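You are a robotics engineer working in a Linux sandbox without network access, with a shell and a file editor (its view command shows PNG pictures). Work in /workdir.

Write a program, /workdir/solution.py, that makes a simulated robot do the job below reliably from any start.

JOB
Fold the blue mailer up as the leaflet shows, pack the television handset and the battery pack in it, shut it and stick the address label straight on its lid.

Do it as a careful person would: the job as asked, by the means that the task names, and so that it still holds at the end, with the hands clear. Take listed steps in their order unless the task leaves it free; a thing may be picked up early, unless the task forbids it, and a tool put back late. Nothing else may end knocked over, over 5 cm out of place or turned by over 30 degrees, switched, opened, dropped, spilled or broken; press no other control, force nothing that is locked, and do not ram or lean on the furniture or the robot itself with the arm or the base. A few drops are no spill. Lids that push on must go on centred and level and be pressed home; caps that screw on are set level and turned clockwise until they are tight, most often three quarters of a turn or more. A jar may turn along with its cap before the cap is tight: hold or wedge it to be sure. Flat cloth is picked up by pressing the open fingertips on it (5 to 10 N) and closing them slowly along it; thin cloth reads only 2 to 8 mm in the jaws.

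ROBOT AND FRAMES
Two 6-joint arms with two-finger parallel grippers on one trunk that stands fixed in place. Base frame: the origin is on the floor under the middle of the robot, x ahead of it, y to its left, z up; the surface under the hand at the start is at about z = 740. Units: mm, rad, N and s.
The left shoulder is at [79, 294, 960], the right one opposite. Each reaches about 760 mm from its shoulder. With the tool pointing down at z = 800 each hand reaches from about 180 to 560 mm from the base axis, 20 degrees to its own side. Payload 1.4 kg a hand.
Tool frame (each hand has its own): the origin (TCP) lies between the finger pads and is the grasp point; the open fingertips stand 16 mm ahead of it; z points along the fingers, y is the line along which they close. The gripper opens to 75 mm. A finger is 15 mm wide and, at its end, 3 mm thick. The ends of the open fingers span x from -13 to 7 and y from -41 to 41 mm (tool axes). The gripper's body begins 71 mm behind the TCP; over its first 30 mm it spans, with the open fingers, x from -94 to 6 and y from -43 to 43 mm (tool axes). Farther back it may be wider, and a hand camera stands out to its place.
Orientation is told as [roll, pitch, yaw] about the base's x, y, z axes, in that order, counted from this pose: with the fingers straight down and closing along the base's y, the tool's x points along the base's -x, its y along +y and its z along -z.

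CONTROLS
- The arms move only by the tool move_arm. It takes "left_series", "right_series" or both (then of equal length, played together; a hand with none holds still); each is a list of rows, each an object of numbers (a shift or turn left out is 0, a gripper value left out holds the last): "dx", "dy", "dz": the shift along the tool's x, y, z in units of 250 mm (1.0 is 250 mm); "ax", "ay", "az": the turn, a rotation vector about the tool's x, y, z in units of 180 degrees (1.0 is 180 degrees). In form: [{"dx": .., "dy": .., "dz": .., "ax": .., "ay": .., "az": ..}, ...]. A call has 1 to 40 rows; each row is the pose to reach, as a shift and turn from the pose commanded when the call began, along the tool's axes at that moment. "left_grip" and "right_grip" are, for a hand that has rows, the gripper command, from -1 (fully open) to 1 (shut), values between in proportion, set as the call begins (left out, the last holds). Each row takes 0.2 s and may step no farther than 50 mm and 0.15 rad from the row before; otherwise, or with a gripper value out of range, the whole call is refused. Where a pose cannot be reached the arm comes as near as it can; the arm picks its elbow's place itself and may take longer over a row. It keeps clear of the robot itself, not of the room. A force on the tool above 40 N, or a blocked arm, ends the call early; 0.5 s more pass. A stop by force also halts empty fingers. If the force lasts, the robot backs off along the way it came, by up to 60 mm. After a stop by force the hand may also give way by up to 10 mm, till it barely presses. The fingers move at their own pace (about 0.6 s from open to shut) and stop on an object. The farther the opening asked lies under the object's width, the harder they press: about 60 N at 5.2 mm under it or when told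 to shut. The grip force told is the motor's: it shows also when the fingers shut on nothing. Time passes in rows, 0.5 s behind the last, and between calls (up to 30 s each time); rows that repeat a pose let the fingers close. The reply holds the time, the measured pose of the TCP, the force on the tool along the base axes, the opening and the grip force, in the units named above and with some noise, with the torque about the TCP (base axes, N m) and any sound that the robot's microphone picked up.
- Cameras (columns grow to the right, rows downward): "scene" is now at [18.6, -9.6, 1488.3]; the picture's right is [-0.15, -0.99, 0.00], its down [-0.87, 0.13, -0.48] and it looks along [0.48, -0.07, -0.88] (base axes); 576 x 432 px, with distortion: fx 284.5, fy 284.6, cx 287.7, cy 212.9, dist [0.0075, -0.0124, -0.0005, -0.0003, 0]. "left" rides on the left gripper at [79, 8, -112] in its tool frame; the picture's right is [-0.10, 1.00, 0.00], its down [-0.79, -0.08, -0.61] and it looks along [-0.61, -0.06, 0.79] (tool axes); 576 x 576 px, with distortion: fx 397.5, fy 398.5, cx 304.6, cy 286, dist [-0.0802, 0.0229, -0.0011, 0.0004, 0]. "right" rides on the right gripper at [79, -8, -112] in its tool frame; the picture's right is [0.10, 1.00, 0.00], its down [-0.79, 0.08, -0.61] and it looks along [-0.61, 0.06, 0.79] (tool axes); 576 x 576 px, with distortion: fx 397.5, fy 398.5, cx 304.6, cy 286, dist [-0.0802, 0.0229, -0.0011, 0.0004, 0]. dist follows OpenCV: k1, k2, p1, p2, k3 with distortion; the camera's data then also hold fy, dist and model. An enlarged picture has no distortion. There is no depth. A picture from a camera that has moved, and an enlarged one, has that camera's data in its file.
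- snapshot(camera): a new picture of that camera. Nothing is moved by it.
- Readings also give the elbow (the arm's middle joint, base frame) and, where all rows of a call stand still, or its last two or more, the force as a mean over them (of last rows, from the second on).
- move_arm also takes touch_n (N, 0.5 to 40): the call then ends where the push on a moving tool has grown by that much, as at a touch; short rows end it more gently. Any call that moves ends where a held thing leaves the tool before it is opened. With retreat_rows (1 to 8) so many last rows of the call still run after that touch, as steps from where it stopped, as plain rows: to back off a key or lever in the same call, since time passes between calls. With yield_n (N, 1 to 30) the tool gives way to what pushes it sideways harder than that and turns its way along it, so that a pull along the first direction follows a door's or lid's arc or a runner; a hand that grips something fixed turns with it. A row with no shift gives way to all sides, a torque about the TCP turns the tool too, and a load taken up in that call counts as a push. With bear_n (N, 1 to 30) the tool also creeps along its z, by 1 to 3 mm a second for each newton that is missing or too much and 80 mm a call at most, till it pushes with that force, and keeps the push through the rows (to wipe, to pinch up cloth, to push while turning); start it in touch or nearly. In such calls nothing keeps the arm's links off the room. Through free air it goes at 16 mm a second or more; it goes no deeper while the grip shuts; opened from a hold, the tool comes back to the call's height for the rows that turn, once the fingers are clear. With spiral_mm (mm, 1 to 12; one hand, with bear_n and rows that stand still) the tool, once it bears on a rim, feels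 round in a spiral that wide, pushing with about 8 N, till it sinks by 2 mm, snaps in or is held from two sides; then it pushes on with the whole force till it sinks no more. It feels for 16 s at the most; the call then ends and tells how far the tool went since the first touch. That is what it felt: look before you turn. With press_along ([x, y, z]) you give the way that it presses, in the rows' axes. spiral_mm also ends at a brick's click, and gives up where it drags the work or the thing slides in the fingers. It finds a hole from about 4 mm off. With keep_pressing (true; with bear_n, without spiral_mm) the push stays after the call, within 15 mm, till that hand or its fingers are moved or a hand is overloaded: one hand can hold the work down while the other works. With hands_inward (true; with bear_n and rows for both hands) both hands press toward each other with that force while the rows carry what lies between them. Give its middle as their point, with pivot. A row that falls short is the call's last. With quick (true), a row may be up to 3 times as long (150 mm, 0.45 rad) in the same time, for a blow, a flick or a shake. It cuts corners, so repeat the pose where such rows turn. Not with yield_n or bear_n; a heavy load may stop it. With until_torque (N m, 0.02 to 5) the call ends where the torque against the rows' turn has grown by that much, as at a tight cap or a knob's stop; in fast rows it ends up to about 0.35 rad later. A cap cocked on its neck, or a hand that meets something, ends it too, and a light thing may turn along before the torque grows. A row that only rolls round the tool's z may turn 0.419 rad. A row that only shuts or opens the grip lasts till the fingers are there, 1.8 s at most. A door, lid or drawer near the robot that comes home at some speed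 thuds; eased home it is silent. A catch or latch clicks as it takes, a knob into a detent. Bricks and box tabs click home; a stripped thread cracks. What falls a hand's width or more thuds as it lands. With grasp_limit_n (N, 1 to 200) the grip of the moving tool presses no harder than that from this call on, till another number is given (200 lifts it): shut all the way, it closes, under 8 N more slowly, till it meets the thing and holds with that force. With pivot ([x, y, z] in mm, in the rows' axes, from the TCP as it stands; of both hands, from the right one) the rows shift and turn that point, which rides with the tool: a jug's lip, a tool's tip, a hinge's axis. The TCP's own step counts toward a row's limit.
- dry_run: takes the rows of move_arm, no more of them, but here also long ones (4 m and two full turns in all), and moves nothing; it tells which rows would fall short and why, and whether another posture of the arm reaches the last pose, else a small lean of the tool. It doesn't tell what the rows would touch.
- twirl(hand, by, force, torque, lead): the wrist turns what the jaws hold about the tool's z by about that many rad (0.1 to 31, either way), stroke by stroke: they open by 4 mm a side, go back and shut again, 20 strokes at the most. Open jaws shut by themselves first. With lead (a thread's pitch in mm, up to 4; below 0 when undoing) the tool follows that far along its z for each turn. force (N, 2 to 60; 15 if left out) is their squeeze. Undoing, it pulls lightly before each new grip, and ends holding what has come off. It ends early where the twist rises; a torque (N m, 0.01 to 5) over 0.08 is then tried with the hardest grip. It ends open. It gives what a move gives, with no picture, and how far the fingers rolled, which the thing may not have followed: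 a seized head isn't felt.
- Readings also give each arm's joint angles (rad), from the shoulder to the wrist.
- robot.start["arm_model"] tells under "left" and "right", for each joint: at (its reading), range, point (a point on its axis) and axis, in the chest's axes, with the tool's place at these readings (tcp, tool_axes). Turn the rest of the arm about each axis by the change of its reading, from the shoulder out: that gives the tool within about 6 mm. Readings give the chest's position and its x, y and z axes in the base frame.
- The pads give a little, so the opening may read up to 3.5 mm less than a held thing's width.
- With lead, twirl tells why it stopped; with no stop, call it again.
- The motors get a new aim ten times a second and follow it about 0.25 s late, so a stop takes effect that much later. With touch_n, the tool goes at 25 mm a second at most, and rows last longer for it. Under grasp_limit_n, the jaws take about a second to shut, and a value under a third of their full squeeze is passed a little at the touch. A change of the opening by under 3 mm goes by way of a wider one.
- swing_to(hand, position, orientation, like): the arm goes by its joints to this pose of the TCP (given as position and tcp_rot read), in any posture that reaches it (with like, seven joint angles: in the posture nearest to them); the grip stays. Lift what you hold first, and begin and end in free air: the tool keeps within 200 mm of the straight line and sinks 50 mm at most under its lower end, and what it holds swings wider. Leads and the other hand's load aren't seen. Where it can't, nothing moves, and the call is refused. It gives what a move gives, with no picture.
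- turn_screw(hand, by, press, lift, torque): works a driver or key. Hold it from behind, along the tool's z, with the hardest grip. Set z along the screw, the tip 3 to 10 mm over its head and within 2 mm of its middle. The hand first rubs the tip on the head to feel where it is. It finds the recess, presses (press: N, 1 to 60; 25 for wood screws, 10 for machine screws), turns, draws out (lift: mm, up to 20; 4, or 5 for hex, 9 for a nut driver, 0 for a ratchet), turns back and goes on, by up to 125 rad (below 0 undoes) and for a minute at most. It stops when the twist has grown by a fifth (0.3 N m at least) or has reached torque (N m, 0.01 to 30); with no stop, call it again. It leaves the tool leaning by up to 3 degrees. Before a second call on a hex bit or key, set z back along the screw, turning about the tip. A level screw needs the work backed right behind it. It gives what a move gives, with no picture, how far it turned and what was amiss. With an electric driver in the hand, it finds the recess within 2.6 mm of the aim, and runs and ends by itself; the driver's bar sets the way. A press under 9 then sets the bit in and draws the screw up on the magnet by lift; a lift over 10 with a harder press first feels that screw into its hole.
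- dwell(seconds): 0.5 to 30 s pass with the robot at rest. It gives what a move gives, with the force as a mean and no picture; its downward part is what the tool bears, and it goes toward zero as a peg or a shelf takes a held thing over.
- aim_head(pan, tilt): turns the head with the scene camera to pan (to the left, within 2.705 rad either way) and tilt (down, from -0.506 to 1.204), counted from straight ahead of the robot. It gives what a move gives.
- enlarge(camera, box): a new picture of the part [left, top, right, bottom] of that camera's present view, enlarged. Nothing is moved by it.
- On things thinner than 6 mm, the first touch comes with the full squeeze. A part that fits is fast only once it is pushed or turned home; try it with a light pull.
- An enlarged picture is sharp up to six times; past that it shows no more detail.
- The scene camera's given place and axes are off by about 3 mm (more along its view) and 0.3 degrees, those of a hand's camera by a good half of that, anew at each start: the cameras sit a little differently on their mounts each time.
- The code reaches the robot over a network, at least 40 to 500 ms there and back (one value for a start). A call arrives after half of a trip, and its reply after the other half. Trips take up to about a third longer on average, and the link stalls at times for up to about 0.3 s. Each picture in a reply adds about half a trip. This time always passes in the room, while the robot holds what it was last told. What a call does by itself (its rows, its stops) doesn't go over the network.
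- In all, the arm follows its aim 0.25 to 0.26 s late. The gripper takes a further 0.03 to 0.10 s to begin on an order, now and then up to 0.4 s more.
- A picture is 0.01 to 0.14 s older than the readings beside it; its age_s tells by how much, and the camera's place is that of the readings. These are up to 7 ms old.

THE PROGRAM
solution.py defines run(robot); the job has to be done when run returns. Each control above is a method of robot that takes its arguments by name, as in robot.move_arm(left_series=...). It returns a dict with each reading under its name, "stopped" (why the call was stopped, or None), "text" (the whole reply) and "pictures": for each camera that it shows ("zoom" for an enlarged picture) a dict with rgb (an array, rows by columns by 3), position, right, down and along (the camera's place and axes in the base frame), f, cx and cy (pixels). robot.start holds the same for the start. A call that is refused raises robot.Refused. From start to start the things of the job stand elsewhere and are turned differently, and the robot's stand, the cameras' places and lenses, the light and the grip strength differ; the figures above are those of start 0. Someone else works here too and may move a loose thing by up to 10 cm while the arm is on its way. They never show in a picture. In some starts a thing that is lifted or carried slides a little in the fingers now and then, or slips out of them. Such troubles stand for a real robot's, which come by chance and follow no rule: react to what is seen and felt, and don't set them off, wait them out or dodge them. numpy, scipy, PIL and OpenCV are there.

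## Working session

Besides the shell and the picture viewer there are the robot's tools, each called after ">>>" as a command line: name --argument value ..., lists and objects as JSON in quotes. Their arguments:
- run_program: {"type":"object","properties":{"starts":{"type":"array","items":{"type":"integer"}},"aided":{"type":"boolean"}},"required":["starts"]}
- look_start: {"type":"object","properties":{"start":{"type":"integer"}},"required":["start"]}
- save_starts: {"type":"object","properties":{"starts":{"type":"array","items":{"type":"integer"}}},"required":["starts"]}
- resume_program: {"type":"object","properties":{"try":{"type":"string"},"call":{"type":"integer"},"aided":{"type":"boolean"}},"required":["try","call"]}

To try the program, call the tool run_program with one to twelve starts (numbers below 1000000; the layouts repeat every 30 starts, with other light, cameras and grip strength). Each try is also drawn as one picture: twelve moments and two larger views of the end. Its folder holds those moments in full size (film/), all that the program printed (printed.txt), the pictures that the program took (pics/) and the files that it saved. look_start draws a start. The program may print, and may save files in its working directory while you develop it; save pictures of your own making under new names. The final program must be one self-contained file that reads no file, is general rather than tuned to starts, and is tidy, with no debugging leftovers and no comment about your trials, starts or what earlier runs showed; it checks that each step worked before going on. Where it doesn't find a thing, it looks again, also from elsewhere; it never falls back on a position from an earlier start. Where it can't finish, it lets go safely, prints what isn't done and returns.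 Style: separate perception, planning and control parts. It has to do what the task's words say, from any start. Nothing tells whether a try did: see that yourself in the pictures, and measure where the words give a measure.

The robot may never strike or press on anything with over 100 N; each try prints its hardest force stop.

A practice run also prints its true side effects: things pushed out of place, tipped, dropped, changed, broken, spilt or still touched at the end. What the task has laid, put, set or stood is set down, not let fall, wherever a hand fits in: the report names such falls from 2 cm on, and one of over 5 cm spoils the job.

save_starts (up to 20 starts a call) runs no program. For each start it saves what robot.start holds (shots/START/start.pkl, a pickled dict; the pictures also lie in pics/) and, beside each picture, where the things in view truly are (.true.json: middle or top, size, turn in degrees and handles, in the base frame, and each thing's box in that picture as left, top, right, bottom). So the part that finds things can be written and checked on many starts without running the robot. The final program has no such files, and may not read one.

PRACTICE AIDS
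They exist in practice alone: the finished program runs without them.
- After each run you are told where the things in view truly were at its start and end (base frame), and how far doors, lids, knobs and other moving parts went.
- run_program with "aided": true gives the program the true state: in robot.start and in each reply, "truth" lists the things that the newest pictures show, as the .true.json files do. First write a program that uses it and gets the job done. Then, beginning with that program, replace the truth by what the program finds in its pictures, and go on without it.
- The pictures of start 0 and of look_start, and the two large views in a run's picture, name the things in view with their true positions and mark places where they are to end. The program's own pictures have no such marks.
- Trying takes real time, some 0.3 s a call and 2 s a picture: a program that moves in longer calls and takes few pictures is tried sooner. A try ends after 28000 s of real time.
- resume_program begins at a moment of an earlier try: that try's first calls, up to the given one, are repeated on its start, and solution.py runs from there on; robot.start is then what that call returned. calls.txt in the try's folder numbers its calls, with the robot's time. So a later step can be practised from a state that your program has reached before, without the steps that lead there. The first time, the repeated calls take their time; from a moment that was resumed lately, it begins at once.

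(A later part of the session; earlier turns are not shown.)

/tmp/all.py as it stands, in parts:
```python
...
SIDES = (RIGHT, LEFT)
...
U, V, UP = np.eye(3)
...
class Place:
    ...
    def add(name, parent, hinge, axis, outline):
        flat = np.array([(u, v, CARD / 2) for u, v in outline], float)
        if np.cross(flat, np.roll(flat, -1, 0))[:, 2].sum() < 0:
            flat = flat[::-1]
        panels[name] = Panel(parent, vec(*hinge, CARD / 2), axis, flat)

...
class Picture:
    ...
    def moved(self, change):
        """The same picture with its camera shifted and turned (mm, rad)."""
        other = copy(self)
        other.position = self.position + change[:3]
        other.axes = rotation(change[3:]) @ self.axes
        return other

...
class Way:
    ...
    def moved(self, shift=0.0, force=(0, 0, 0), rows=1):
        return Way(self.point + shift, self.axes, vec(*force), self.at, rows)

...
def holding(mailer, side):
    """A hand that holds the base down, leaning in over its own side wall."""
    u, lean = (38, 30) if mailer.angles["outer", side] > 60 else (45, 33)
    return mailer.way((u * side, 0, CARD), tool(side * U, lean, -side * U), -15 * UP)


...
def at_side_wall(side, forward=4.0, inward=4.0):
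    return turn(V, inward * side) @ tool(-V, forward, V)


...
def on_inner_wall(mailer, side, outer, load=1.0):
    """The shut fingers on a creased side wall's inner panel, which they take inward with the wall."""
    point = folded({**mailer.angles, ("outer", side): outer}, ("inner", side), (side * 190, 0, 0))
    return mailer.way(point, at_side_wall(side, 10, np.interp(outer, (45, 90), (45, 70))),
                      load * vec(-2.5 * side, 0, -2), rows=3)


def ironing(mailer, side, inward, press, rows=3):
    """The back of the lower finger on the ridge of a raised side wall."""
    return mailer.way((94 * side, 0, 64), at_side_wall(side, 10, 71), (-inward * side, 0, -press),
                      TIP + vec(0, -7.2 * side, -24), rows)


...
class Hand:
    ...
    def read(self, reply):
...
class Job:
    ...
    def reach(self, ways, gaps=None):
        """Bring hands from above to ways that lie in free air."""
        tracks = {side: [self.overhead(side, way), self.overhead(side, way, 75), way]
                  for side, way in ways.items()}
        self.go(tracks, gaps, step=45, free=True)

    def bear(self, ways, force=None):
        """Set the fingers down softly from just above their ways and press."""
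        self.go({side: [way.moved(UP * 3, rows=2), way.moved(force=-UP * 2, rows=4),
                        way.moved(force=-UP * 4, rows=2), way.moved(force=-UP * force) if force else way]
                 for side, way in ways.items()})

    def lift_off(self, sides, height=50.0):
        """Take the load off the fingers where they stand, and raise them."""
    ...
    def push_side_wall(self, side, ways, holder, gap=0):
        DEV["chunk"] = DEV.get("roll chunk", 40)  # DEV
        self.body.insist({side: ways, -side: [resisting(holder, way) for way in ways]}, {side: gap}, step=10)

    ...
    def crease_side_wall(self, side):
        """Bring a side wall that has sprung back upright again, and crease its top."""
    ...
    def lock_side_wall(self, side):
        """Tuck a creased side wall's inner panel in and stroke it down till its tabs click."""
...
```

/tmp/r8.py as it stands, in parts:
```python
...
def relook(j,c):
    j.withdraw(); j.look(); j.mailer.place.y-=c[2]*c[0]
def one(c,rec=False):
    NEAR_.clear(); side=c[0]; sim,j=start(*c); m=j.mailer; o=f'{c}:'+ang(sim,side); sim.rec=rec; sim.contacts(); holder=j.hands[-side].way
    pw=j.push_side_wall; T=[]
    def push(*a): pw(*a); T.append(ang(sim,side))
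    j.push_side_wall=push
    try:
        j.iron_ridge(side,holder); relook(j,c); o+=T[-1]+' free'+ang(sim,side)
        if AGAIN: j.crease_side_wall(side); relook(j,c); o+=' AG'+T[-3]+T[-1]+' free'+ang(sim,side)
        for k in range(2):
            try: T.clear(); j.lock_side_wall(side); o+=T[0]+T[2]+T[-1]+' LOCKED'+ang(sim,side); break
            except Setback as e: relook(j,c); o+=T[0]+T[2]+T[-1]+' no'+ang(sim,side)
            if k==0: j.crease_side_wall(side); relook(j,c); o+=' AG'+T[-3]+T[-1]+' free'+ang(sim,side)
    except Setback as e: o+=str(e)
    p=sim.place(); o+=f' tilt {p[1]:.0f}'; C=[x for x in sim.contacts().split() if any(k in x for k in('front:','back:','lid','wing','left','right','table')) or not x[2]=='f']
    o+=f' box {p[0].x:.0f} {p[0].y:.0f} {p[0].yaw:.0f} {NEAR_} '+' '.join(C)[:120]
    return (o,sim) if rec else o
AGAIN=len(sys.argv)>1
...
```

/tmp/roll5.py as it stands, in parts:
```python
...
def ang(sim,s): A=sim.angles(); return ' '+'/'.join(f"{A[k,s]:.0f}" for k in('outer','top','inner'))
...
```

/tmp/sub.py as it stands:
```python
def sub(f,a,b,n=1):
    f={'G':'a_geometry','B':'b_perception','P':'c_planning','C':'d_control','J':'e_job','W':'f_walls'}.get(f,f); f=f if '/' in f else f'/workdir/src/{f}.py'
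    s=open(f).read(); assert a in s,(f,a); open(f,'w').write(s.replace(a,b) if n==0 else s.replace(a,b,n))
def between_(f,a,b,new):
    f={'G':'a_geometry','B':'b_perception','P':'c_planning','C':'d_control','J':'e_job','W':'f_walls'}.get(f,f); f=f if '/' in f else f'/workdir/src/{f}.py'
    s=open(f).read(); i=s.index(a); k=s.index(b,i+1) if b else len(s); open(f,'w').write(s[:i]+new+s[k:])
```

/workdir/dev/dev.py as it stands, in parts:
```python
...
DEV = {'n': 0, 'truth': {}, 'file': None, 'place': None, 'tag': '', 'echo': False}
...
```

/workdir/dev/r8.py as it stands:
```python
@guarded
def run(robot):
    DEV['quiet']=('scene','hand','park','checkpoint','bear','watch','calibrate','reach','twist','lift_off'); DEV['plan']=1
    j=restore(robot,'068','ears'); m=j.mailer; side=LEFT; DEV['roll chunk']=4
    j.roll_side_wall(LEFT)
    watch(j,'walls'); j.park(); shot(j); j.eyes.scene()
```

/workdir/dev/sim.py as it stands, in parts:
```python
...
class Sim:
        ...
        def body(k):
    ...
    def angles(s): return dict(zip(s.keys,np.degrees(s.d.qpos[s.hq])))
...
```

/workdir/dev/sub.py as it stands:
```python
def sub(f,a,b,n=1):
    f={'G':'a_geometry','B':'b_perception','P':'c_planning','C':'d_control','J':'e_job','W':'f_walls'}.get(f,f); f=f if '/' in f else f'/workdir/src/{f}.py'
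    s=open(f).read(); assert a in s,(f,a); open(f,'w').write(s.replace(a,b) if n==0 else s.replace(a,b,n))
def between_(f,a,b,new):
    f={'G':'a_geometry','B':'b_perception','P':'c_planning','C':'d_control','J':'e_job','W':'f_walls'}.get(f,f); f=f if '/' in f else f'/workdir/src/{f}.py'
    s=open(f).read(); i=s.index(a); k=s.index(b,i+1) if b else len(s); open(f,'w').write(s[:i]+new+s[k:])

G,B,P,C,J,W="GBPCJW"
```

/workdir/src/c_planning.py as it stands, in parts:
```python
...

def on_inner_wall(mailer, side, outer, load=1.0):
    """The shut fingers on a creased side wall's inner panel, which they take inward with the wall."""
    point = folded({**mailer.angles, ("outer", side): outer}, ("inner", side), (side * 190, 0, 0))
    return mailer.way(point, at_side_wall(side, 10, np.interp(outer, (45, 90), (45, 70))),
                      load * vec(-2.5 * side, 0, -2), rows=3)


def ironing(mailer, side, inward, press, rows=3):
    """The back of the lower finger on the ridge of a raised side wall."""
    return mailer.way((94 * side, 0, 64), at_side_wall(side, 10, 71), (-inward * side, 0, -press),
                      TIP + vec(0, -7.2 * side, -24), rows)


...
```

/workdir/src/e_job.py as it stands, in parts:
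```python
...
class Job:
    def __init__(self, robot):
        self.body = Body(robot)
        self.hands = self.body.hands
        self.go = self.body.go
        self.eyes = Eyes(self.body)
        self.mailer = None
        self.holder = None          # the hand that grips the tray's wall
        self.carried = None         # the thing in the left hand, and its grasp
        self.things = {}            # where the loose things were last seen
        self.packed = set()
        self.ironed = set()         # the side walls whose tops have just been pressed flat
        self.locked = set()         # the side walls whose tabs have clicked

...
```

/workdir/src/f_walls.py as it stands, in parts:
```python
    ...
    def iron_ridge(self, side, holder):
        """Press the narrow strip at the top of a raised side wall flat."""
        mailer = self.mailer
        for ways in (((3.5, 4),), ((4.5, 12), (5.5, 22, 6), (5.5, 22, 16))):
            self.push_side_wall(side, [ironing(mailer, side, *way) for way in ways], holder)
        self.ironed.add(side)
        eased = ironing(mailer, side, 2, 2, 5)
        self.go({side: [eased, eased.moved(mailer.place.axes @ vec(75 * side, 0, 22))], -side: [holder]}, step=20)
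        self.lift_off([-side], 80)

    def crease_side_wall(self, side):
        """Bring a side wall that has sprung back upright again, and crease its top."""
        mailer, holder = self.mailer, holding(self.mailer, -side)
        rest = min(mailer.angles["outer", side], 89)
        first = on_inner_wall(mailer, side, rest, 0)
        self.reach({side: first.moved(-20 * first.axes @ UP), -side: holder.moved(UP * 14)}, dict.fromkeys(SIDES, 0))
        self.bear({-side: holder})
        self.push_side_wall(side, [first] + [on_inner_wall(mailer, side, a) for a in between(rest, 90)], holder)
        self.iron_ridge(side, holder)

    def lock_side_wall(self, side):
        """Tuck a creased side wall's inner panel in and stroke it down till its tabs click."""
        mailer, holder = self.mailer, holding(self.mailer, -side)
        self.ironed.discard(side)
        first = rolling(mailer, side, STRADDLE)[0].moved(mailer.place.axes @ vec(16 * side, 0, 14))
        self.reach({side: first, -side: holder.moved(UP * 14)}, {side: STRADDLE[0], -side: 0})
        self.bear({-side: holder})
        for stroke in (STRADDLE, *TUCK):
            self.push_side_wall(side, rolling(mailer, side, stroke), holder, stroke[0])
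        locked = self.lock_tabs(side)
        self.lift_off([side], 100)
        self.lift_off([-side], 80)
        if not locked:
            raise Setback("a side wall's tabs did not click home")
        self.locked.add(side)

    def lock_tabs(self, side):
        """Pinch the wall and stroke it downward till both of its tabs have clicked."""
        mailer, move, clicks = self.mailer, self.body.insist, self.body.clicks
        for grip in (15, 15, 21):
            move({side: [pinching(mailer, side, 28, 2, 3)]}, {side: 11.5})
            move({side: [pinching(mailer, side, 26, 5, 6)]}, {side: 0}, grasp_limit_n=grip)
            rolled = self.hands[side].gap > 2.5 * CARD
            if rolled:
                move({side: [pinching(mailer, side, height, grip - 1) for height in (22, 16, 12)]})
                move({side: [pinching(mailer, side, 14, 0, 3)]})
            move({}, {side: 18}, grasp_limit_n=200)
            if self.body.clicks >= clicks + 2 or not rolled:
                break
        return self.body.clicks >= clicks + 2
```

```bash
cd /workdir; cat src/g_pack.py src/h_label.py
```

```text
    # ---- packing ----

    def choose_grasp(self, place, across, pitches):
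        hand = self.hands[LEFT]
        return next((grasp for grasp in grasps(place, across, pitches)
                     if hand.slack(on_thing(place.origin, grasp)) > 6), None)

    def take(self, thing, place, across, pitches):
        """Go down to a thing, looking on the way, and grip it; tell its place and the grasp."""
        heights = [115, 42]
        for _ in range(6):
            grasp = self.choose_grasp(place, across, pitches)
            if grasp is None:
                raise Setback(f"the {thing.name} is out of reach")
            way = on_thing(place.origin, grasp)
            if not heights:
                break
            self.go({LEFT: [self.overhead(LEFT, way, heights[0])]}, {LEFT: OPEN}, step=45, free=True)
            seen = self.locate_closely(thing, place)
            if seen is None:
                raise Setback(f"the {thing.name} is no longer where it was")
            heights = heights[1:] if seen.distance(place) < 30 else [115, 42]
            place = seen
        else:
            raise Setback(f"the {thing.name} does not lie still")
        self.go({LEFT: [way.moved(UP * 24), way.moved(rows=3)]}, {LEFT: min(grasp.width + 24, OPEN)})
        self.go({LEFT: [way.moved(rows=5)]}, {LEFT: 0}, grasp_limit_n=40)
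        if abs(self.hands[LEFT].gap + 1.5 - grasp.width) > 4.5:
            self.let_go(OPEN)
            raise Setback(f"the fingers missed the {thing.name}")
        self.carried = thing, grasp
        return place, grasp

    def let_go(self, gap):
        way, self.carried = self.hands[LEFT].way, None
        self.go({LEFT: [way.moved(rows=3)]}, {LEFT: min(gap, OPEN)}, grasp_limit_n=200)
        self.go({LEFT: [way.moved(-85 * way.axes @ UP)]})

    def stow(self, thing, place):
        """Lay a thing aside, within easy reach and out of the mailer's way."""
        place, grasp = self.take(thing, place, WIDTHS[thing], (0, 14, 28, 42))
        self.lay_aside(place.world(UP * 42))

    def lay_aside(self, start):
        thing, grasp = self.carried
        spot = free_spot(thing, {other: place for other, place in self.things.items()
                                 if other not in self.packed | {thing, LABEL}})
        ways = carrying([start, vec(*spot, TABLE + 42)], grasp, 180)
        down = ways[-1].moved(-UP * 42)
        self.go({LEFT: ways + [down.moved(UP * 6), down.moved(force=-3 * UP, rows=3)]}, step=35)
        self.let_go(grasp.width + 14)
        self.things[thing] = Place(*spot, 180 + 90 * (grasp.width == thing.length))

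    def pack(self, thing, place):
        """The handset goes along the back wall and the battery pack in front of it."""
        mailer = self.mailer
        across, pitch, camera, first, last, roll = PACKING[thing]
        place, grasp = self.take(thing, place, across, (pitch,))
        points = [place.world(UP * 25), mailer.place.world((-150, first, 78)),
                  mailer.place.world((0, first, 78))]
        if mailer.place.local(place.origin)[1] > 30:
            points.insert(1, mailer.place.world((-230, 0, 45)))
        ways = carrying(points, grasp, (mailer.place.yaw + camera) % 360)
        lean = turn(mailer.place.axes @ U, roll)
        above = replace(ways[-1], axes=lean @ ways[-1].axes)
        floor = UP * (CARD + thing.width / 2 * sin(roll) - 78)
        ahead = mailer.place.axes @ V * (last - first)
        self.go({LEFT: ways + [above.moved(rows=3)]}, step=35)
        self.go({LEFT: [above.moved(floor + UP * 5), above.moved(floor + UP * 4 + ahead, rows=3),
                        above.moved(floor + ahead, -3 * UP, 3)]}, step=15)
        self.let_go(grasp.width + 9)

    # ---- the lid ----

    def grip_tray(self, side):
        mailer = self.mailer
        self.reach({side: on_side_wall(mailer, side, 80)}, {side: 44})
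        self.go({side: [on_side_wall(mailer, side)]}, step=15)
        self.go({side: [on_side_wall(mailer, side).moved(rows=5)]}, {side: 0}, grasp_limit_n=40)
        if not 4 < self.hands[side].gap < 12:
            raise Setback("the fingers missed the tray's wall")
        self.holder = side

    def slide_tray(self, goal):
        place, side = self.mailer.place, self.holder
        start = vec(place.x, place.y, place.yaw)
        change = vec(goal.x - place.x, goal.y - place.y, wrap(goal.yaw - place.yaw))
        self.go({side: [on_side_wall(Mailer(Place(*start + change * share), {}), side).moved(force=-2 * UP)
                        for share in (0, 0.25, 0.5, 0.75, 1)]}, step=20)
        self.mailer.place = goal
        DEV["place"] = goal  # DEV

    def release_tray(self):
        side, self.holder = self.holder, None
        self.go({side: [self.hands[side].way.moved(rows=3)]}, {side: 26}, grasp_limit_n=200)
        self.lift_off([side], 55)

    def bring_tray(self, goal, holder=None):
        """Slide the tray to a place, by a given hand that goes on holding it or else by either."""
        def ease(side):
            return (side in self.locked, min(self.hands[side].slack(on_side_wall(Mailer(place, {}), side, 80))
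                                             for place in (self.mailer.place, goal)))

        if holder is not None and self.holder != holder and (self.holder or ease(holder)[1] < 6):
            return self.bring_tray(SHUT_PLACE)
        if self.holder is None:
            self.grip_tray(holder or max(SIDES, key=ease))
        self.slide_tray(goal)
        if holder is None:
            self.release_tray()

    def fold_flap(self):
        mailer, rest = self.mailer, self.mailer.angles["flap"]
        grip = on_flap(mailer, rest, 0)
        self.go({RIGHT: [grip.moved(-70 * grip.axes @ UP)]}, {RIGHT: 36}, step=45, free=True)
        self.go({RIGHT: [grip]}, step=15)
        self.go({RIGHT: [grip.moved(rows=5)]}, {RIGHT: 0}, grasp_limit_n=25)
        self.go({RIGHT: [on_flap(mailer, angle) for angle in between(rest, FLAP_FOLD)]})
        self.body.wait(10)
        self.go({RIGHT: [on_flap(mailer, 90, 0.7), on_flap(mailer, 66, 0)]})
        self.go({}, {RIGHT: 18}, grasp_limit_n=200)
        free = self.hands[RIGHT].way
        self.go({RIGHT: [free.moved(-70 * free.axes @ UP)]}, free=True)

    def fold_wing(self, side):
        """Take a wing in the fingers and turn it past upright."""
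        mailer, rest = self.mailer, self.mailer.angles["wing", side]
        grip = on_raised_wing(mailer, side, max(rest, 28))
        astride = grip.moved((on_raised_wing(mailer, side, rest).point - grip.point) * 1.5)
        self.go({side: [astride.moved(-55 * grip.axes @ UP)]}, {side: 46}, step=45, free=True)
        self.go({side: [astride]}, step=15)
        self.go({side: [grip.moved(rows=5)]}, {side: 0}, grasp_limit_n=25)
        self.go({side: [on_raised_wing(mailer, side, angle) for angle in between(max(rest, 28), WING_FOLD)]})
        self.body.wait(4)
        self.go({side: [on_raised_wing(mailer, side, angle) for angle in between(WING_FOLD, 58)]})
        self.go({}, {side: 18}, grasp_limit_n=200)
        free = self.hands[side].way
        self.go({side: [free.moved(-70 * free.axes @ UP)]}, free=True)

    def flatten_wing(self, side):
        """Push a wing over with one finger, and squeeze it onto the lid with both."""
        mailer, name, holder = self.mailer, ("wing", side), self.hands[-side].way
        lever, rest = 33, mailer.angles[name]
        ways = [astride_lid(mailer, side, -lever * cos(angle), lever * sin(angle), 54,
                            0.6 * crease_moment(name, angle, rest) / lever)
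                for angle in (rest, *between(rest, 100))]
        before = ways[0].moved(mailer.place.axes @ U * side * 22)
        outside = before.moved(-55 * before.axes @ UP)
        self.go({side: [outside]}, {side: 54}, step=45, free=True)
        self.go({side: [before] + ways, -side: [holder] + [resisting(holder, way) for way in ways]}, step=15)
        ways = [astride_lid(mailer, side, ahead, 33, 38, push) for ahead, push in ((14, 2), (32, 1.3))]
        self.body.insist({side: ways, -side: [resisting(holder, way) for way in ways]}, {side: 38}, step=15)
        self.body.insist({side: [astride_lid(mailer, side, 28, 1, 0).moved(rows=12)], -side: [holder]},
                         {side: FLAT_GAP})
        self.body.insist({side: [astride_lid(mailer, side, 10, 36, 50), before, outside]}, {side: 54})

    def hold_tray(self, side, v):
        holder = on_wall_top(self.mailer, side, v)
        self.reach({side: holder.moved(UP * 14)}, {side: 0})
        self.bear({side: holder})
        return holder

    def crease_lid(self):
        """Bring the lid down with its wings inside and its flap outside, so that it stays low."""
        mailer, spot = self.mailer, (-18, 188)
        slope = mailer.angles["back"] + mailer.angles["lid"]
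        start = on_lid(mailer, slope, spot, 0, 30)
        self.go({LEFT: [start.moved(mailer.place.axes @ U * -80)]}, {LEFT: 0}, step=45, free=True)
        self.hold_tray(RIGHT, 2)
        self.go({LEFT: [start] + [on_lid(mailer, a, spot) for a in between(slope, 171)]}, step=15)
        DEV.get("hook", lambda *_: 0)("over")  # DEV
        self.body.wait(12)
        clear = on_lid(mailer, 118, spot, 0, 6)
        self.go({LEFT: [on_lid(mailer, 150, spot, 0.4), on_lid(mailer, 130, spot, 0), clear,
                        clear.moved(-70 * clear.axes @ UP)]}, step=20)
        self.lift_off([RIGHT], 15)

    def tuck_flap(self):
        """One hand guides the flap in behind the front wall, the other holds and then presses."""
        mailer, rest = self.mailer, self.mailer.angles["flap"]
        first = astride_flap(mailer, 140, rest, 36, 0).moved(mailer.place.axes @ vec(0, 8, 18))
        self.go({RIGHT: [first.moved(mailer.place.axes @ vec(70, 0, 30)), first.moved(UP * 28)]},
                {RIGHT: TUCK_GAP}, step=45, free=True)
        holder = self.hold_tray(LEFT, -12)
        ways = [first] + [astride_flap(mailer, 140, angle, np.interp(angle, (60, 100), (36, 43)), 0.8, 0.5)
                          for angle in (rest, *between(rest, 110, 10))]
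        self.go({RIGHT: ways, LEFT: [resisting(holder, way) for way in ways]}, step=8)
        DEV.get("hook", lambda *_: 0)("pushed")  # DEV
        self.go({RIGHT: [astride_flap(mailer, *way) for way in
                         ((147, 112, 42, 0.8, 1), (154, 110, 37, 0.7, 1.5), (160, 103, 28, 0.4, 2))]}, step=4)
        DEV.get("hook", lambda *_: 0)("tucked")  # DEV
        self.go({RIGHT: [astride_flap(mailer, *way) for way in ((166, 92, 18, 0, 3), (172, 85, 7, 0, 4))]}, step=4)
        self.lift_off([LEFT], 45)
        self.go({RIGHT: [astride_flap(mailer, 180, 80, 0, 0, 12).moved(force=-12 * UP, rows=8)]})
        DEV.get("hook", lambda *_: 0)("shut")  # DEV
        self.body.wait(10)
        self.lift_off([RIGHT])

    # ---- the label ----

    def choose_label_grasp(self, label):
        """A grasp that the right hand reaches both at the feeder and at the box, and the box's place."""
        slack = self.hands[RIGHT].slack
        for grasp, place in label_grasps():
            ways = on_label(label, grasp)
            ways += [ways[-1].moved(70 * UP)]
            ways += [laying_label(Mailer(replace(place, yaw=place.yaw + off), {}), grasp, slope)
                     for off in (-7, 7) for slope in (46, 10)]
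            if all(slack(way) > 6 for way in ways):
                return grasp, place
        raise Setback("the label is out of reach")

    def turn_box(self, goal):
        self.slide([self.mailer.place, goal], {side: vec(76 * side, 0, LABEL_SPOT[2]) for side in SIDES})

    def take_label(self, label, grasp):
        before, astride, lifting, shut = on_label(label, grasp)
        self.go({RIGHT: [before.moved(UP * 40), before]}, {RIGHT: 40}, step=45, free=True)
        self.go({RIGHT: [astride.moved(rows=3)]}, step=12)
        self.go({RIGHT: [lifting.moved(rows=2)]}, {RIGHT: 22})
        self.go({RIGHT: [shut.moved(rows=5)]}, {RIGHT: 0}, grasp_limit_n=200)
        self.go({RIGHT: [shut.moved(label.axes @ vec(24, 0, 75))]}, step=7)

    def lay_label(self, grasp):
        """Set the label's far end on the lid, roll it down and pin it while the fingers leave."""
        mailer, back = self.mailer, self.mailer.place.axes @ -V
        above = laying_label(mailer, grasp, 46)
        pin = mailer.way(LABEL_SPOT + 18 * V, tool(-U, 45, unit(U - 0.3 * V)))
        self.go({RIGHT: [above.moved(UP * 45), above.moved(UP * 12)],
                 LEFT: [pin.moved(mailer.place.axes @ vec(-110, 30, 60))]}, {LEFT: 0}, free=True)
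        self.go({RIGHT: [above] + [laying_label(mailer, grasp, slope) for slope in between(46, 11, 8)]}, step=5)
        self.go({LEFT: [pin.moved(UP * 22)]}, free=True)
        self.bear({LEFT: pin}, 7)
        DEV.get("hook", lambda *_: 0)("pinned")  # DEV
        way = self.hands[RIGHT].way
        self.body.insist({RIGHT: [way.moved(rows=3)]}, {RIGHT: 14})
        self.body.insist({RIGHT: [way.moved(back * 26), way.moved(back * 36 + UP * 25)]}, step=6)
        self.lift_off(SIDES, 35)

    def rub_label(self, middle):
        """Hold the box and stroke the label down, lane by lane from its middle."""
        mailer = self.mailer
        holder = mailer.way((-66, 0, LABEL_SPOT[2]), tool(-U, 40, U))
        ways = [mailer.way(middle + vec(u, v, 0), tool(U, 0), -5 * UP) for u, v in (
            (0, 10), (0, -37), (21, -37), (21, 37), (0, 37), (0, 10), (0, 37), (-21, 37), (-21, -37))]
        self.reach({LEFT: holder.moved(UP * 16), RIGHT: ways[0].moved(UP * 16)}, dict.fromkeys(SIDES, 0))
        self.bear({LEFT: holder, RIGHT: ways[0]}, 7)
        self.go({RIGHT: ways}, step=12)
        self.lift_off(SIDES)
```

```bash
cd /workdir; grep -n -i "slot\|tab\|click" dev/sim.py | cut -c1-260; grep -n "lock_tabs" -A1 runs/07[0-9]*/log.txt | grep -i "click\|Lt=\|Rt=" | head -12 | cut -c1-220; grep -n "lock_tabs" -A1 runs/08[23]*/log.txt | cut -c1-200 | head -60
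```

```text
66:                    for a in(1,-1): o+=geom(f'{n}tab{a}',n,np.array([(k[1]*u,a*v,w) for u,v in((224,17),(228.3,19.5),(228.3,36.5),(224,39)) for w in(0,2.2)]),(220,220,240),'card',1e-5)
73:        s.shapes.append(('table','world',box((150,-550,730),(800,550,740)),(130,150,135)))
78:<asset>{''.join(meshes)}</asset><worldbody><geom name="table" type="plane" pos="0 0 .74" size="2 2 1" contype="4" conaffinity="7" friction="{mu[1]}" priority="1"/>{X}</worldbody>
88:        s.speed={}; s.clicked=set(); s.heard=0; s.frames=[]; s.seen={}; s.n=0; s.rec=False; s.verbose=True; s.run(0.1,None); s.start=dict(s.reply(),arm_model=s.model)
108:                if sd not in s.clicked and t_>79 and abs(o+t_+n_-270)<3 and o>86: s.clicked.add(sd); s.heard+=2
122:        if s.heard: r['text']='heard: click, click'; s.heard=0
159:            if Pc[:,2].min()<20 and name!='table': continue
166:                if name=='table':
170:                yy,xx=np.nonzero(mask); inv=np.clip(-(gx[yy,xx]*e[0]+gy[yy,xx]*e[1]+e[2])/e[3],0 if name=='table' else 1/on[:,2].max(),1 if name=='table' else 1/on[:,2].min()); k=inv>Z[yy,xx]; yy,xx=yy[k],xx[k]
runs/072_start19/log.txt:16:[277] insist<lock_tabs t=647 |l[-92  -1  21] P[-0.7 -0.8  0.6] g10 plan[-95  -4  24][ 0  0 -2] Lfe=99 Lbe=99 Lt=151 Li=13
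runs/072_start19/log.txt:17:[278] insist<lock_tabs t=649 |l[-95  -2  21] P[-0.4 -0.9 -1.4] g2 plan[-95  -4  24][ 0  0 -4] Lfe=90 Lbe=90 Lo=6 Lt=87 Li=5
runs/073_start19/log.txt:19:[280] insist<lock_tabs t=650 |l[-93   2  27] P[-0.3 -0.5 -2.7] g11 plan[-95  -4  24][ 0  0 -2] Lt=70 Li=106
runs/073_start19/log.txt-22-      > heard: click, click Lt=80 Li=100
runs/073_start19/log.txt-25-## walls box(414,72,-85,t0) F=84? B=84? L=-39? Rfe=89 Rbe=89? Rw=25 Ro=90 Rt=84 Ri=95 Lfe=89 Lbe=89? Lo=90 Lt=80 Li=99
runs/083_start17/log.txt:159:[368] insist<lock_tabs t=842 |r[94 -1 31] P[-0.3 -0.3 -4. ] g14 B=78 Rt=44 Ri=124
runs/083_start17/log.txt:160:[369] insist<lock_tabs t=844 Rt=46 Ri=123
runs/083_start17/log.txt-161-   NEAR {'arms': (2, 15, '4[-118,0,-165]>2[-173,-79,-72]')}
runs/083_start17/log.txt:162:[370] insist<lock_tabs t=848 |r[98 -3  3] P[  0.   -0.9 -12.4] g10 B=79 Rt=58 Ri=122
runs/083_start17/log.txt-163-   NEAR {'arms': (6, 0, '4[-118,-8,-197]>2[-173,-79,-72]')}
runs/083_start17/log.txt:164:[371] insist<lock_tabs t=850 |r[97 -1  5] P[ 0.1 -1.3  2. ] g9 B=80 Ri=121
runs/083_start17/log.txt:165:[372] insist<lock_tabs t=851 |r[95 -2  5] P[ 0.5 -1.1  2. ] g22 box(392,75,-92,t0) Rt=50 Ri=119
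runs/083_start17/log.txt:166:[373] insist<lock_tabs t=853 |r[99 -4 11] P[ 0.6 -1.6  4.2] g13 |l[-45  -2   4] P[ 0.4  0.1 -2. ] g0
runs/083_start17/log.txt-167-      > stopped in row 4 (right hand): the held thing left the tool; the commanded pose is now the measured one box(392,74,-92,t2) Rt=55 Ri=120 Lfe=87 Lo=2
runs/083_start17/log.txt:168:[374] insist<lock_tabs t=854 |r[97 -5 15] P[ 0.4 -1.1  2.4] g11 box(392,74,-92,t3) Rt=57 Lo=3
runs/083_start17/log.txt:169:[375] insist<lock_tabs t=856 |r[98 -6 15] P[ 0.1 -0.8 -0.2] g9 box(392,73,-93,t3) Rt=59
runs/083_start17/log.txt-170-   NEAR {'arms': (4, 15, '4[-118,0,-165]>2[-173,-79,-72]')}
runs/083_start17/log.txt:171:[376] insist<lock_tabs t=860 |r[ 99 -10   3] P[ -0.1  -0.  -13.1] g9 box(390,75,-93,t0) Rt=60 Ri=119
runs/083_start17/log.txt-172-   NEAR {'arms': (8, 0, '4[-118,-8,-197]>2[-173,-79,-72]')}
runs/083_start17/log.txt:173:[377] insist<lock_tabs t=862 |r[98 -9  5] P[-0.1 -0.2  1.4] g9 box(391,75,-94,t0)
runs/083_start17/log.txt:174:[378] insist<lock_tabs t=863 |r[94 -6  5] P[ 0.5 -0.6  1.8] g22 box(393,73,-92,t2) Rt=51 Ri=116 Lfe=85
runs/083_start17/log.txt:175:[379] insist<lock_tabs t=864 |r[96 -6 14] P[ 0.7 -1.   2.8] g11 box(395,75,-93,t3) Rt=57 Ri=121 Lo=3
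runs/083_start17/log.txt:176:[380] insist<lock_tabs t=867 |r[99 -8 15] P[ 0.3 -0.7  0.3] g9 |l[-43  -2   6] P[ 0.   0.2 -2.7] g0 box(393,73,-94,t3) Rt=59 Ri=120
runs/083_start17/log.txt-177-   NEAR {'arms': (4, 5, '4[-118,0,-165]>2[-173,-79,-72]')}
runs/083_start17/log.txt:178:[381] insist<lock_tabs t=870 |r[101 -12   0] P[  0.1  -0.1 -18.1] g9 box(392,74,-94,t0) Rt=61 Ri=119
runs/083_start17/log.txt-179-   NEAR {'arms': (4, 0, '4[-118,0,-165]>2[-173,-79,-72]')}
runs/083_start17/log.txt:180:[382] insist<lock_tabs t=872 |r[ 98 -10   3] P[-0.1  0.   2. ] g9 box(393,75,-94,t0)
runs/083_start17/log.txt:181:[383] insist<lock_tabs t=874 |r[95 -7  3] P[ 0.4 -0.5  2.5] g22 box(396,72,-92,t1) Rt=52 Ri=115
runs/083_start17/log.txt-182-!!! setback a side wall's tabs did not click home
--
runs/083_start17/log.txt:196:[403] insist<lock_tabs t=911 |r[88  0 63] P[ -2.4   2.7 -16.9] g11 F=82 Rbe=95
runs/083_start17/log.txt:197:[404] insist<lock_tabs t=913 |r[92  0 61] P[ -2.6   2.5 -18.5] g0 Ro=91 Rt=68 Ri=76
runs/083_start17/log.txt:198:[405] insist<lock_tabs t=914 |r[82  1 62] P[ -1.5   2.7 -17.8] g22 B=80 Rfe=89 Rbe=92 Ro=90 Rt=70
runs/083_start17/log.txt-199-!!! setback a side wall's tabs did not click home
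--
runs/083_start17/log.txt:212:[424] insist<lock_tabs t=950 |r[94  2 59] P[ -2.8   2.2 -15.8] g11 Rfe=99 Rbe=97 Rt=42 Ri=97
runs/083_start17/log.txt:213:[425] insist<lock_tabs t=952 |r[97  2 58] P[ -2.8   2.2 -17.7] g7 Rfe=91 Rbe=91 Ro=91 Rt=43 Ri=118
runs/083_start17/log.txt:214:[426] insist<lock_tabs t=956 |r[97  1 60] P[ -4.7   4.6 -36.5] g7 |l[-48  -1   2] P[  0.7   0.  -19.4] g0
runs/083_start17/log.txt-215-      > stopped in row 16 (right hand): the arm was blocked; the commanded pose is now the measured one Rfe=90 Rbe=90 Ro=90 Ri=119
--
runs/083_start17/log.txt:230:[444] insist<lock_tabs t=991 |r[93  0 59] P[ -2.5   2.6 -15.9] g12 F=78 Rfe=103 Rbe=103 Rt=34 Ri=98
runs/083_start17/log.txt:231:[445] insist<lock_tabs t=993 |r[95 -1 58] P[ -2.6   2.3 -17.6] g9 Rfe=94 Rbe=94 Ro=91 Rt=36 Ri=112
runs/083_start17/log.txt:232:[446] insist<lock_tabs t=996 |r[98 -1 60] P[ -4.7   4.7 -36.6] g8 |l[-49  -8   2] P[  1.2   0.6 -21.1] g0
runs/083_start17/log.txt-233-      > stopped in row 16 (right hand): the arm was blocked; the commanded pose is now the measured one Rfe=90 Rbe=90 Ro=90 Rt=40 Ri=118
--
runs/083_start17/log.txt:248:[464] insist<lock_tabs t=1030 |r[92  2 59] P[ -2.5   2.5 -15.9] g12 B=76 Rfe=105 Rbe=104 Rt=32 Ri=98
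runs/083_start17/log.txt:249:[465] insist<lock_tabs t=1032 |r[95  1 58] P[ -2.4   2.3 -17.5] g9 F=76 Rfe=95 Rbe=95 Ro=91 Rt=34 Ri=111
runs/083_start17/log.txt:250:[466] insist<lock_tabs t=1036 |r[96  0 60] P[ -4.6   4.7 -36.4] g9 |l[-46  -3   2] P[  0.6   0.3 -20.1] g0
runs/083_start17/log.txt-251-      > stopped in row 16 (right hand): the arm was blocked; the commanded pose is now the measured one Rfe=92 Rbe=92 Ro=90 Rt=38 Ri=112
--
runs/083_start18/log.txt:113:[318] insist<lock_tabs t=718 Rfe=91 Rbe=91 Rw=74
runs/083_start18/log.txt:114:[319] insist<lock_tabs t=720 |r[87  6 38] P[-0.4 -0.2 -8.8] g34 Rfe=89 Rbe=89 Rw=71 Ro=88 Ri=59
runs/083_start18/log.txt:115:[320] insist<lock_tabs t=724 |r[99 30 17] P[ -1.8  -2.7 -15.1] g34 Rw=46 Ro=89 Rt=77 Ri=93
runs/083_start18/log.txt:116:[321] insist<lock_tabs t=726 |r[98 30 20] P[-1.6 -4.  -2. ] g34 Rw=47
runs/083_start18/log.txt:117:[322] insist<lock_tabs t=727 Rw=49 Rt=76 Ri=94
runs/083_start18/log.txt:118:[323] insist<lock_tabs t=728 |r[94 24 27] P[-0.6 -3.6 -1.2] g33 box(417,70,-91,t0) B=83 Rw=58 Rt=74 Ri=89
runs/083_start18/log.txt:119:[324] insist<lock_tabs t=730 |r[91 22 28] P[-0.4 -2.7 -3.9] g33 Rw=60 Ro=88 Ri=84
runs/083_start18/log.txt:120:[325] insist<lock_tabs t=734 |r[99 27 18] P[ -1.9  -2.2 -16. ] g33 B=84 Rw=48 Ro=89 Rt=76 Ri=94
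runs/083_start18/log.txt:121:[326] insist<lock_tabs t=736 |r[98 28 21] P[-1.7 -3.6 -2.5] g33
runs/083_start18/log.txt:122:[327] insist<lock_tabs t=737 B=83 Rw=49 Rt=75 Ri=96
runs/083_start18/log.txt:123:[328] insist<lock_tabs t=738 |r[95 23 27] P[-0.7 -3.5 -1.5] g32 box(416,70,-91,t0) B=84 Rw=59 Rt=74 Ri=90
runs/083_start18/log.txt:124:[329] insist<lock_tabs t=740 |r[92 22 28] P[-0.5 -2.8 -3.9] g32 Rw=61 Rt=73 Ri=86
runs/083_start18/log.txt:125:[330] insist<lock_tabs t=744 |r[100  29  14] P[ -1.5  -2.4 -19.5] g32 B=85 Rw=47 Rt=75 Ri=96
runs/083_start18/log.txt:126:[331] insist<lock_tabs t=746 |r[92 29 21] P[-0.8 -3.3 -2.2] g17 B=82 Rw=65 Rt=73 Ri=100
runs/083_start18/log.txt:127:[332] insist<lock_tabs t=748 |r[90 23 21] P[-0.6 -2.3 -2.9] g22 B=81 Rt=69 Ri=97
```

```bash
cd /workdir; sed -n 56,72p dev/sim.py | cut -c1-300; cat > /tmp/e2.py <<'E'
exec(open('/workdir/dev/sub.py').read())
between_(P,"def on_inner_wall(","def ironing(","")
sub(P,'''def ironing(mailer, side, inward, press, rows=3):''','''def ironing(mailer, side, inward, press, rows=3, lean=71.0):''')
sub(P,"at_side_wall(side, 10, 71), (-inward","at_side_wall(side, 10, lean), (-inward")
between_(W,"    def crease_side_wall(","    def lock_side_wall(",'''    def press_side_wall(self, side):
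        """Press on the ridge of a side wall whose tabs stand in their slots; tell whether they clicked."""
        mailer, clicks = self.mailer, self.body.clicks
        holder = holding(mailer, -side)
        self.reach({side: ironing(mailer, side, 0, 0, 1, 76).moved(14 * UP), -side: holder.moved(UP * 14)},
                   dict.fromkeys(SIDES, 0))
        self.bear({-side: holder})
        for ways in (((0, 0), (0.5, 4, 4)), ((1, 14, 6),), ((2, 22, 8),)):
            if self.body.clicks < clicks + 2:
                self.push_side_wall(side, [ironing(mailer, side, *way, lean=76) for way in ways], holder)
        self.lift_off(SIDES, 40)
        return self.body.clicks >= clicks + 2

''')
sub(W,"        self.ironed.add(side)\n","")
sub(W,"        self.ironed.discard(side)\n","")
sub(J,"        self.ironed = set()         # the side walls whose tops have just been pressed flat\n","")
sub(W,"for grip in (15, 15, 21):","for grip in DEV.get('grips',(15, 15, 21)):")
E
python3 /tmp/e2.py; python3 - <<'E'
s=open('/tmp/r8.py').read()
a=s.index("        if AGAIN"); b=s.index("    except Setback as e: o+=str(e)")
s=s[:a]+'''        DEV['grips']=eval(sys.argv[1])
        for k in range(2):
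            try: T.clear(); j.lock_side_wall(side); o+=T[0]+T[2]+T[-1]+' LOCKED'+ang(sim,side); break
            except Setback as e: relook(j,c); o+=T[0]+T[2]+T[-1]+' no'+ang(sim,side)
            if sim.angles()['outer',side]>80:
                r=j.press_side_wall(side); relook(j,c); o+=f' PRESS {r}'+T[-1]+ang(sim,side)
                if r: break
'''+s[b:]
open('/tmp/r8.py','w').write(s)
E
time python3 /tmp/r8.py "(15,15,21)"; python3 /tmp/r8.py "(7,15,21)"
```

```text
            area=abs(np.cross(p.outline,np.roll(p.outline,-1,0))[:,2].sum())/2; m=area*.5e-6
            if p.parent is None:
                o+=f'<body name="base" pos="{S(place.origin)}" quat="{QU(place.axes)}"><freejoint name="box"/>'
                parts=[((-89.5,-52.9),(89.5,52.9))]+[((min(a*93,a*97.2),-52.9),(max(a*93,a*97.2),52.9)) for a in(1,-1)]
                for i,(lo,hi) in enumerate(parts): o+=geom(f'base{i}','base',box((*lo,0),(*hi,2.2)),(60,110,190),'card',m if i==0 else 1e-4)
            else:
                d=(p.outline-p.hinge)@np.cross(p.axis,UP); on=p.outline[np.abs(d)<.5]@p.axis; K=kk*.25*(on.max()-on.min())/108
                o+=f'<body name="{n}"><joint name="{n}" pos="{S(p.hinge)}" axis="{S(p.axis,1)}" range="{np.radians(-neg)} {np.radians(140)}" stiffness="{K}" damping="{K*.03}" frictionloss="{K*.025}" armature="2e-5" solreflimit=".004 1" solimplimit=".97 .99 .001"/>'
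                o+=geom(n,n,slab(p.outline,p,k),(60,110,190),'card',m)
                if k[0]=='inner':
                    for a in(1,-1): o+=geom(f'{n}tab{a}',n,np.array([(k[1]*u,a*v,w) for u,v in((224,17),(228.3,19.5),(228.3,36.5),(224,39)) for w in(0,2.2)]),(220,220,240),'card',1e-5)
            return o+''.join(body(c) for c in PANELS if PANELS[c].parent==k)+'</body>'
        X+=body('base'); s.items=items
        for name,size,pl,mass,col in items:
            n=name.split()[0]; X+=f'<body name="{n}" pos="{S(pl.origin+UP*size[2]/2)}" quat="{QU(pl.axes)}"><freejoint/>'+geom(n,n,box(-np.array(size)/2,np.array(size)/2),col,'item',mass)+'</body>'
        X+=geom('plate','world',box((-100,-450,800),(150,450,848)),(50,50,55),'plate')
        if feeder: X+=geom('feeder','world',feeder.world(box((-60,-60,0),(60,60,75))),(40,40,50),'item')
(1, 0.85, 0, 0): 92/56/15 90/102/5 free 49/52/4 90/61/6 90/90/16 90/103/56 no 88/73/103 PRESS False 88/79/93 51/54/64 89/55/66 82/56/67 88/80/88 no 88/73/103 PRESS False 88/79/94 51/53/64 tilt 0 box 430 71 -83 {} 
(1, 1.3, 0, 0): 95/22/46 89/91/27 free 50/44/23 90/46/24 90/69/41 89/86/77 no 51/46/69 89/46/69 81/49/75 88/65/102 no 51/46/72 tilt 0 box 421 70 -86 {} 
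(-1, 1.3, 3, 3): 92/17/43 87/91/35 free 48/46/33 81/46/34 80/65/51 88/89/75 LOCKED 88/79/100 tilt 0 box 421 60 -93 {'arms': 4} 
(1, 1.3, -3, -3, 398): 105/15/36 117/54/25 free 64/24/20 93/36/32 95/56/51 90/57/107 no 64/28/83 92/28/82 88/31/90 89/42/124 no 64/28/84 tilt 0 box 408 66 -88 {} 
(-1, 1.3, 3, -3, 422): 94/17/40 93/89/23 free 51/45/20 82/55/27 84/76/41 88/92/74 LOCKED 88/80/99 tilt 0 box 439 57 -94 {'arms': 3} 
(1, 1.4, -3, 3, 422): 94/18/52 90/65/45 free 50/28/37 91/29/38 92/46/61 90/53/107 no 51/29/83 91/29/83 84/31/89 89/42/122 no 51/29/84 tilt 0 box 429 71 -88 {} 
(-1, 1, 3, 4, 398): 92/40/17 88/102/6 free 48/53/4 83/65/7 86/90/15 88/99/62 LOCKED 88/89/90 tilt 0 box 409 61 -92 {'arms': 4} 
(-1, 1, -3, -4): 94/55/15 92/95/7 free 50/49/4 90/64/8 91/91/18 90/94/67 LOCKED 88/88/91 tilt 0 box 428 56 -94 {'arms': 3} 
(1, 0.85, 0, 0): 92/56/15 90/102/5 free 49/52/4 90/61/6 90/90/16 90/103/56 no 88/73/103 PRESS False 88/79/93 51/54/64 89/55/65 82/56/67 88/80/88 LOCKED 88/86/93 tilt 0 box 424 72 -86 {} 
(1, 1.3, 0, 0): 95/22/46 89/91/27 free 50/44/23 90/46/24 90/69/41 89/86/77 LOCKED 89/75/104 tilt 0 box 415 71 -89 {} 
(-1, 1.3, 3, 3): 92/17/43 87/91/35 free 48/46/33 81/46/34 80/65/51 88/89/75 LOCKED 49/47/57 tilt 0 box 423 62 -93 {'arms': 6} 
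(1, 1.3, -3, -3, 398): 105/15/36 117/54/25 free 64/24/20 93/36/32 95/56/51 90/57/107 no 64/28/82 92/28/82 88/31/90 89/42/123 no 64/28/84 tilt 0 box 409 68 -88 {} 
(-1, 1.3, 3, -3, 422): 94/17/40 93/89/23 free 51/45/20 82/55/27 84/76/41 88/92/74 LOCKED 51/49/59 tilt 0 box 441 58 -94 {} 
(1, 1.4, -3, 3, 422): 94/18/52 90/65/45 free 50/28/37 91/29/38 92/46/61 90/53/107 no 51/29/83 91/29/83 84/31/89 89/42/122 no 51/29/84 tilt 0 box 429 72 -88 {} 
(-1, 1, 3, 4, 398): 92/40/17 88/102/6 free 48/53/4 83/65/7 86/90/15 88/99/62 no 88/74/101 PRESS False 59/41/81 50/54/65 82/55/65 79/54/65 88/78/90 LOCKED 88/83/96 tilt 0 box 419 60 -94 {'arms': 2} 
(-1, 1, -3, -4): 94/55/15 92/95/7 free 50/49/4 90/64/8 91/91/18 90/94/67 no 51/53/65 86/53/66 81/56/70 88/77/92 LOCKED 88/81/98 tilt 0 box 442 50 -97 {'arms': -5} 
real	0m52.894s
user	1m36.465s
sys	0m0.114s
```

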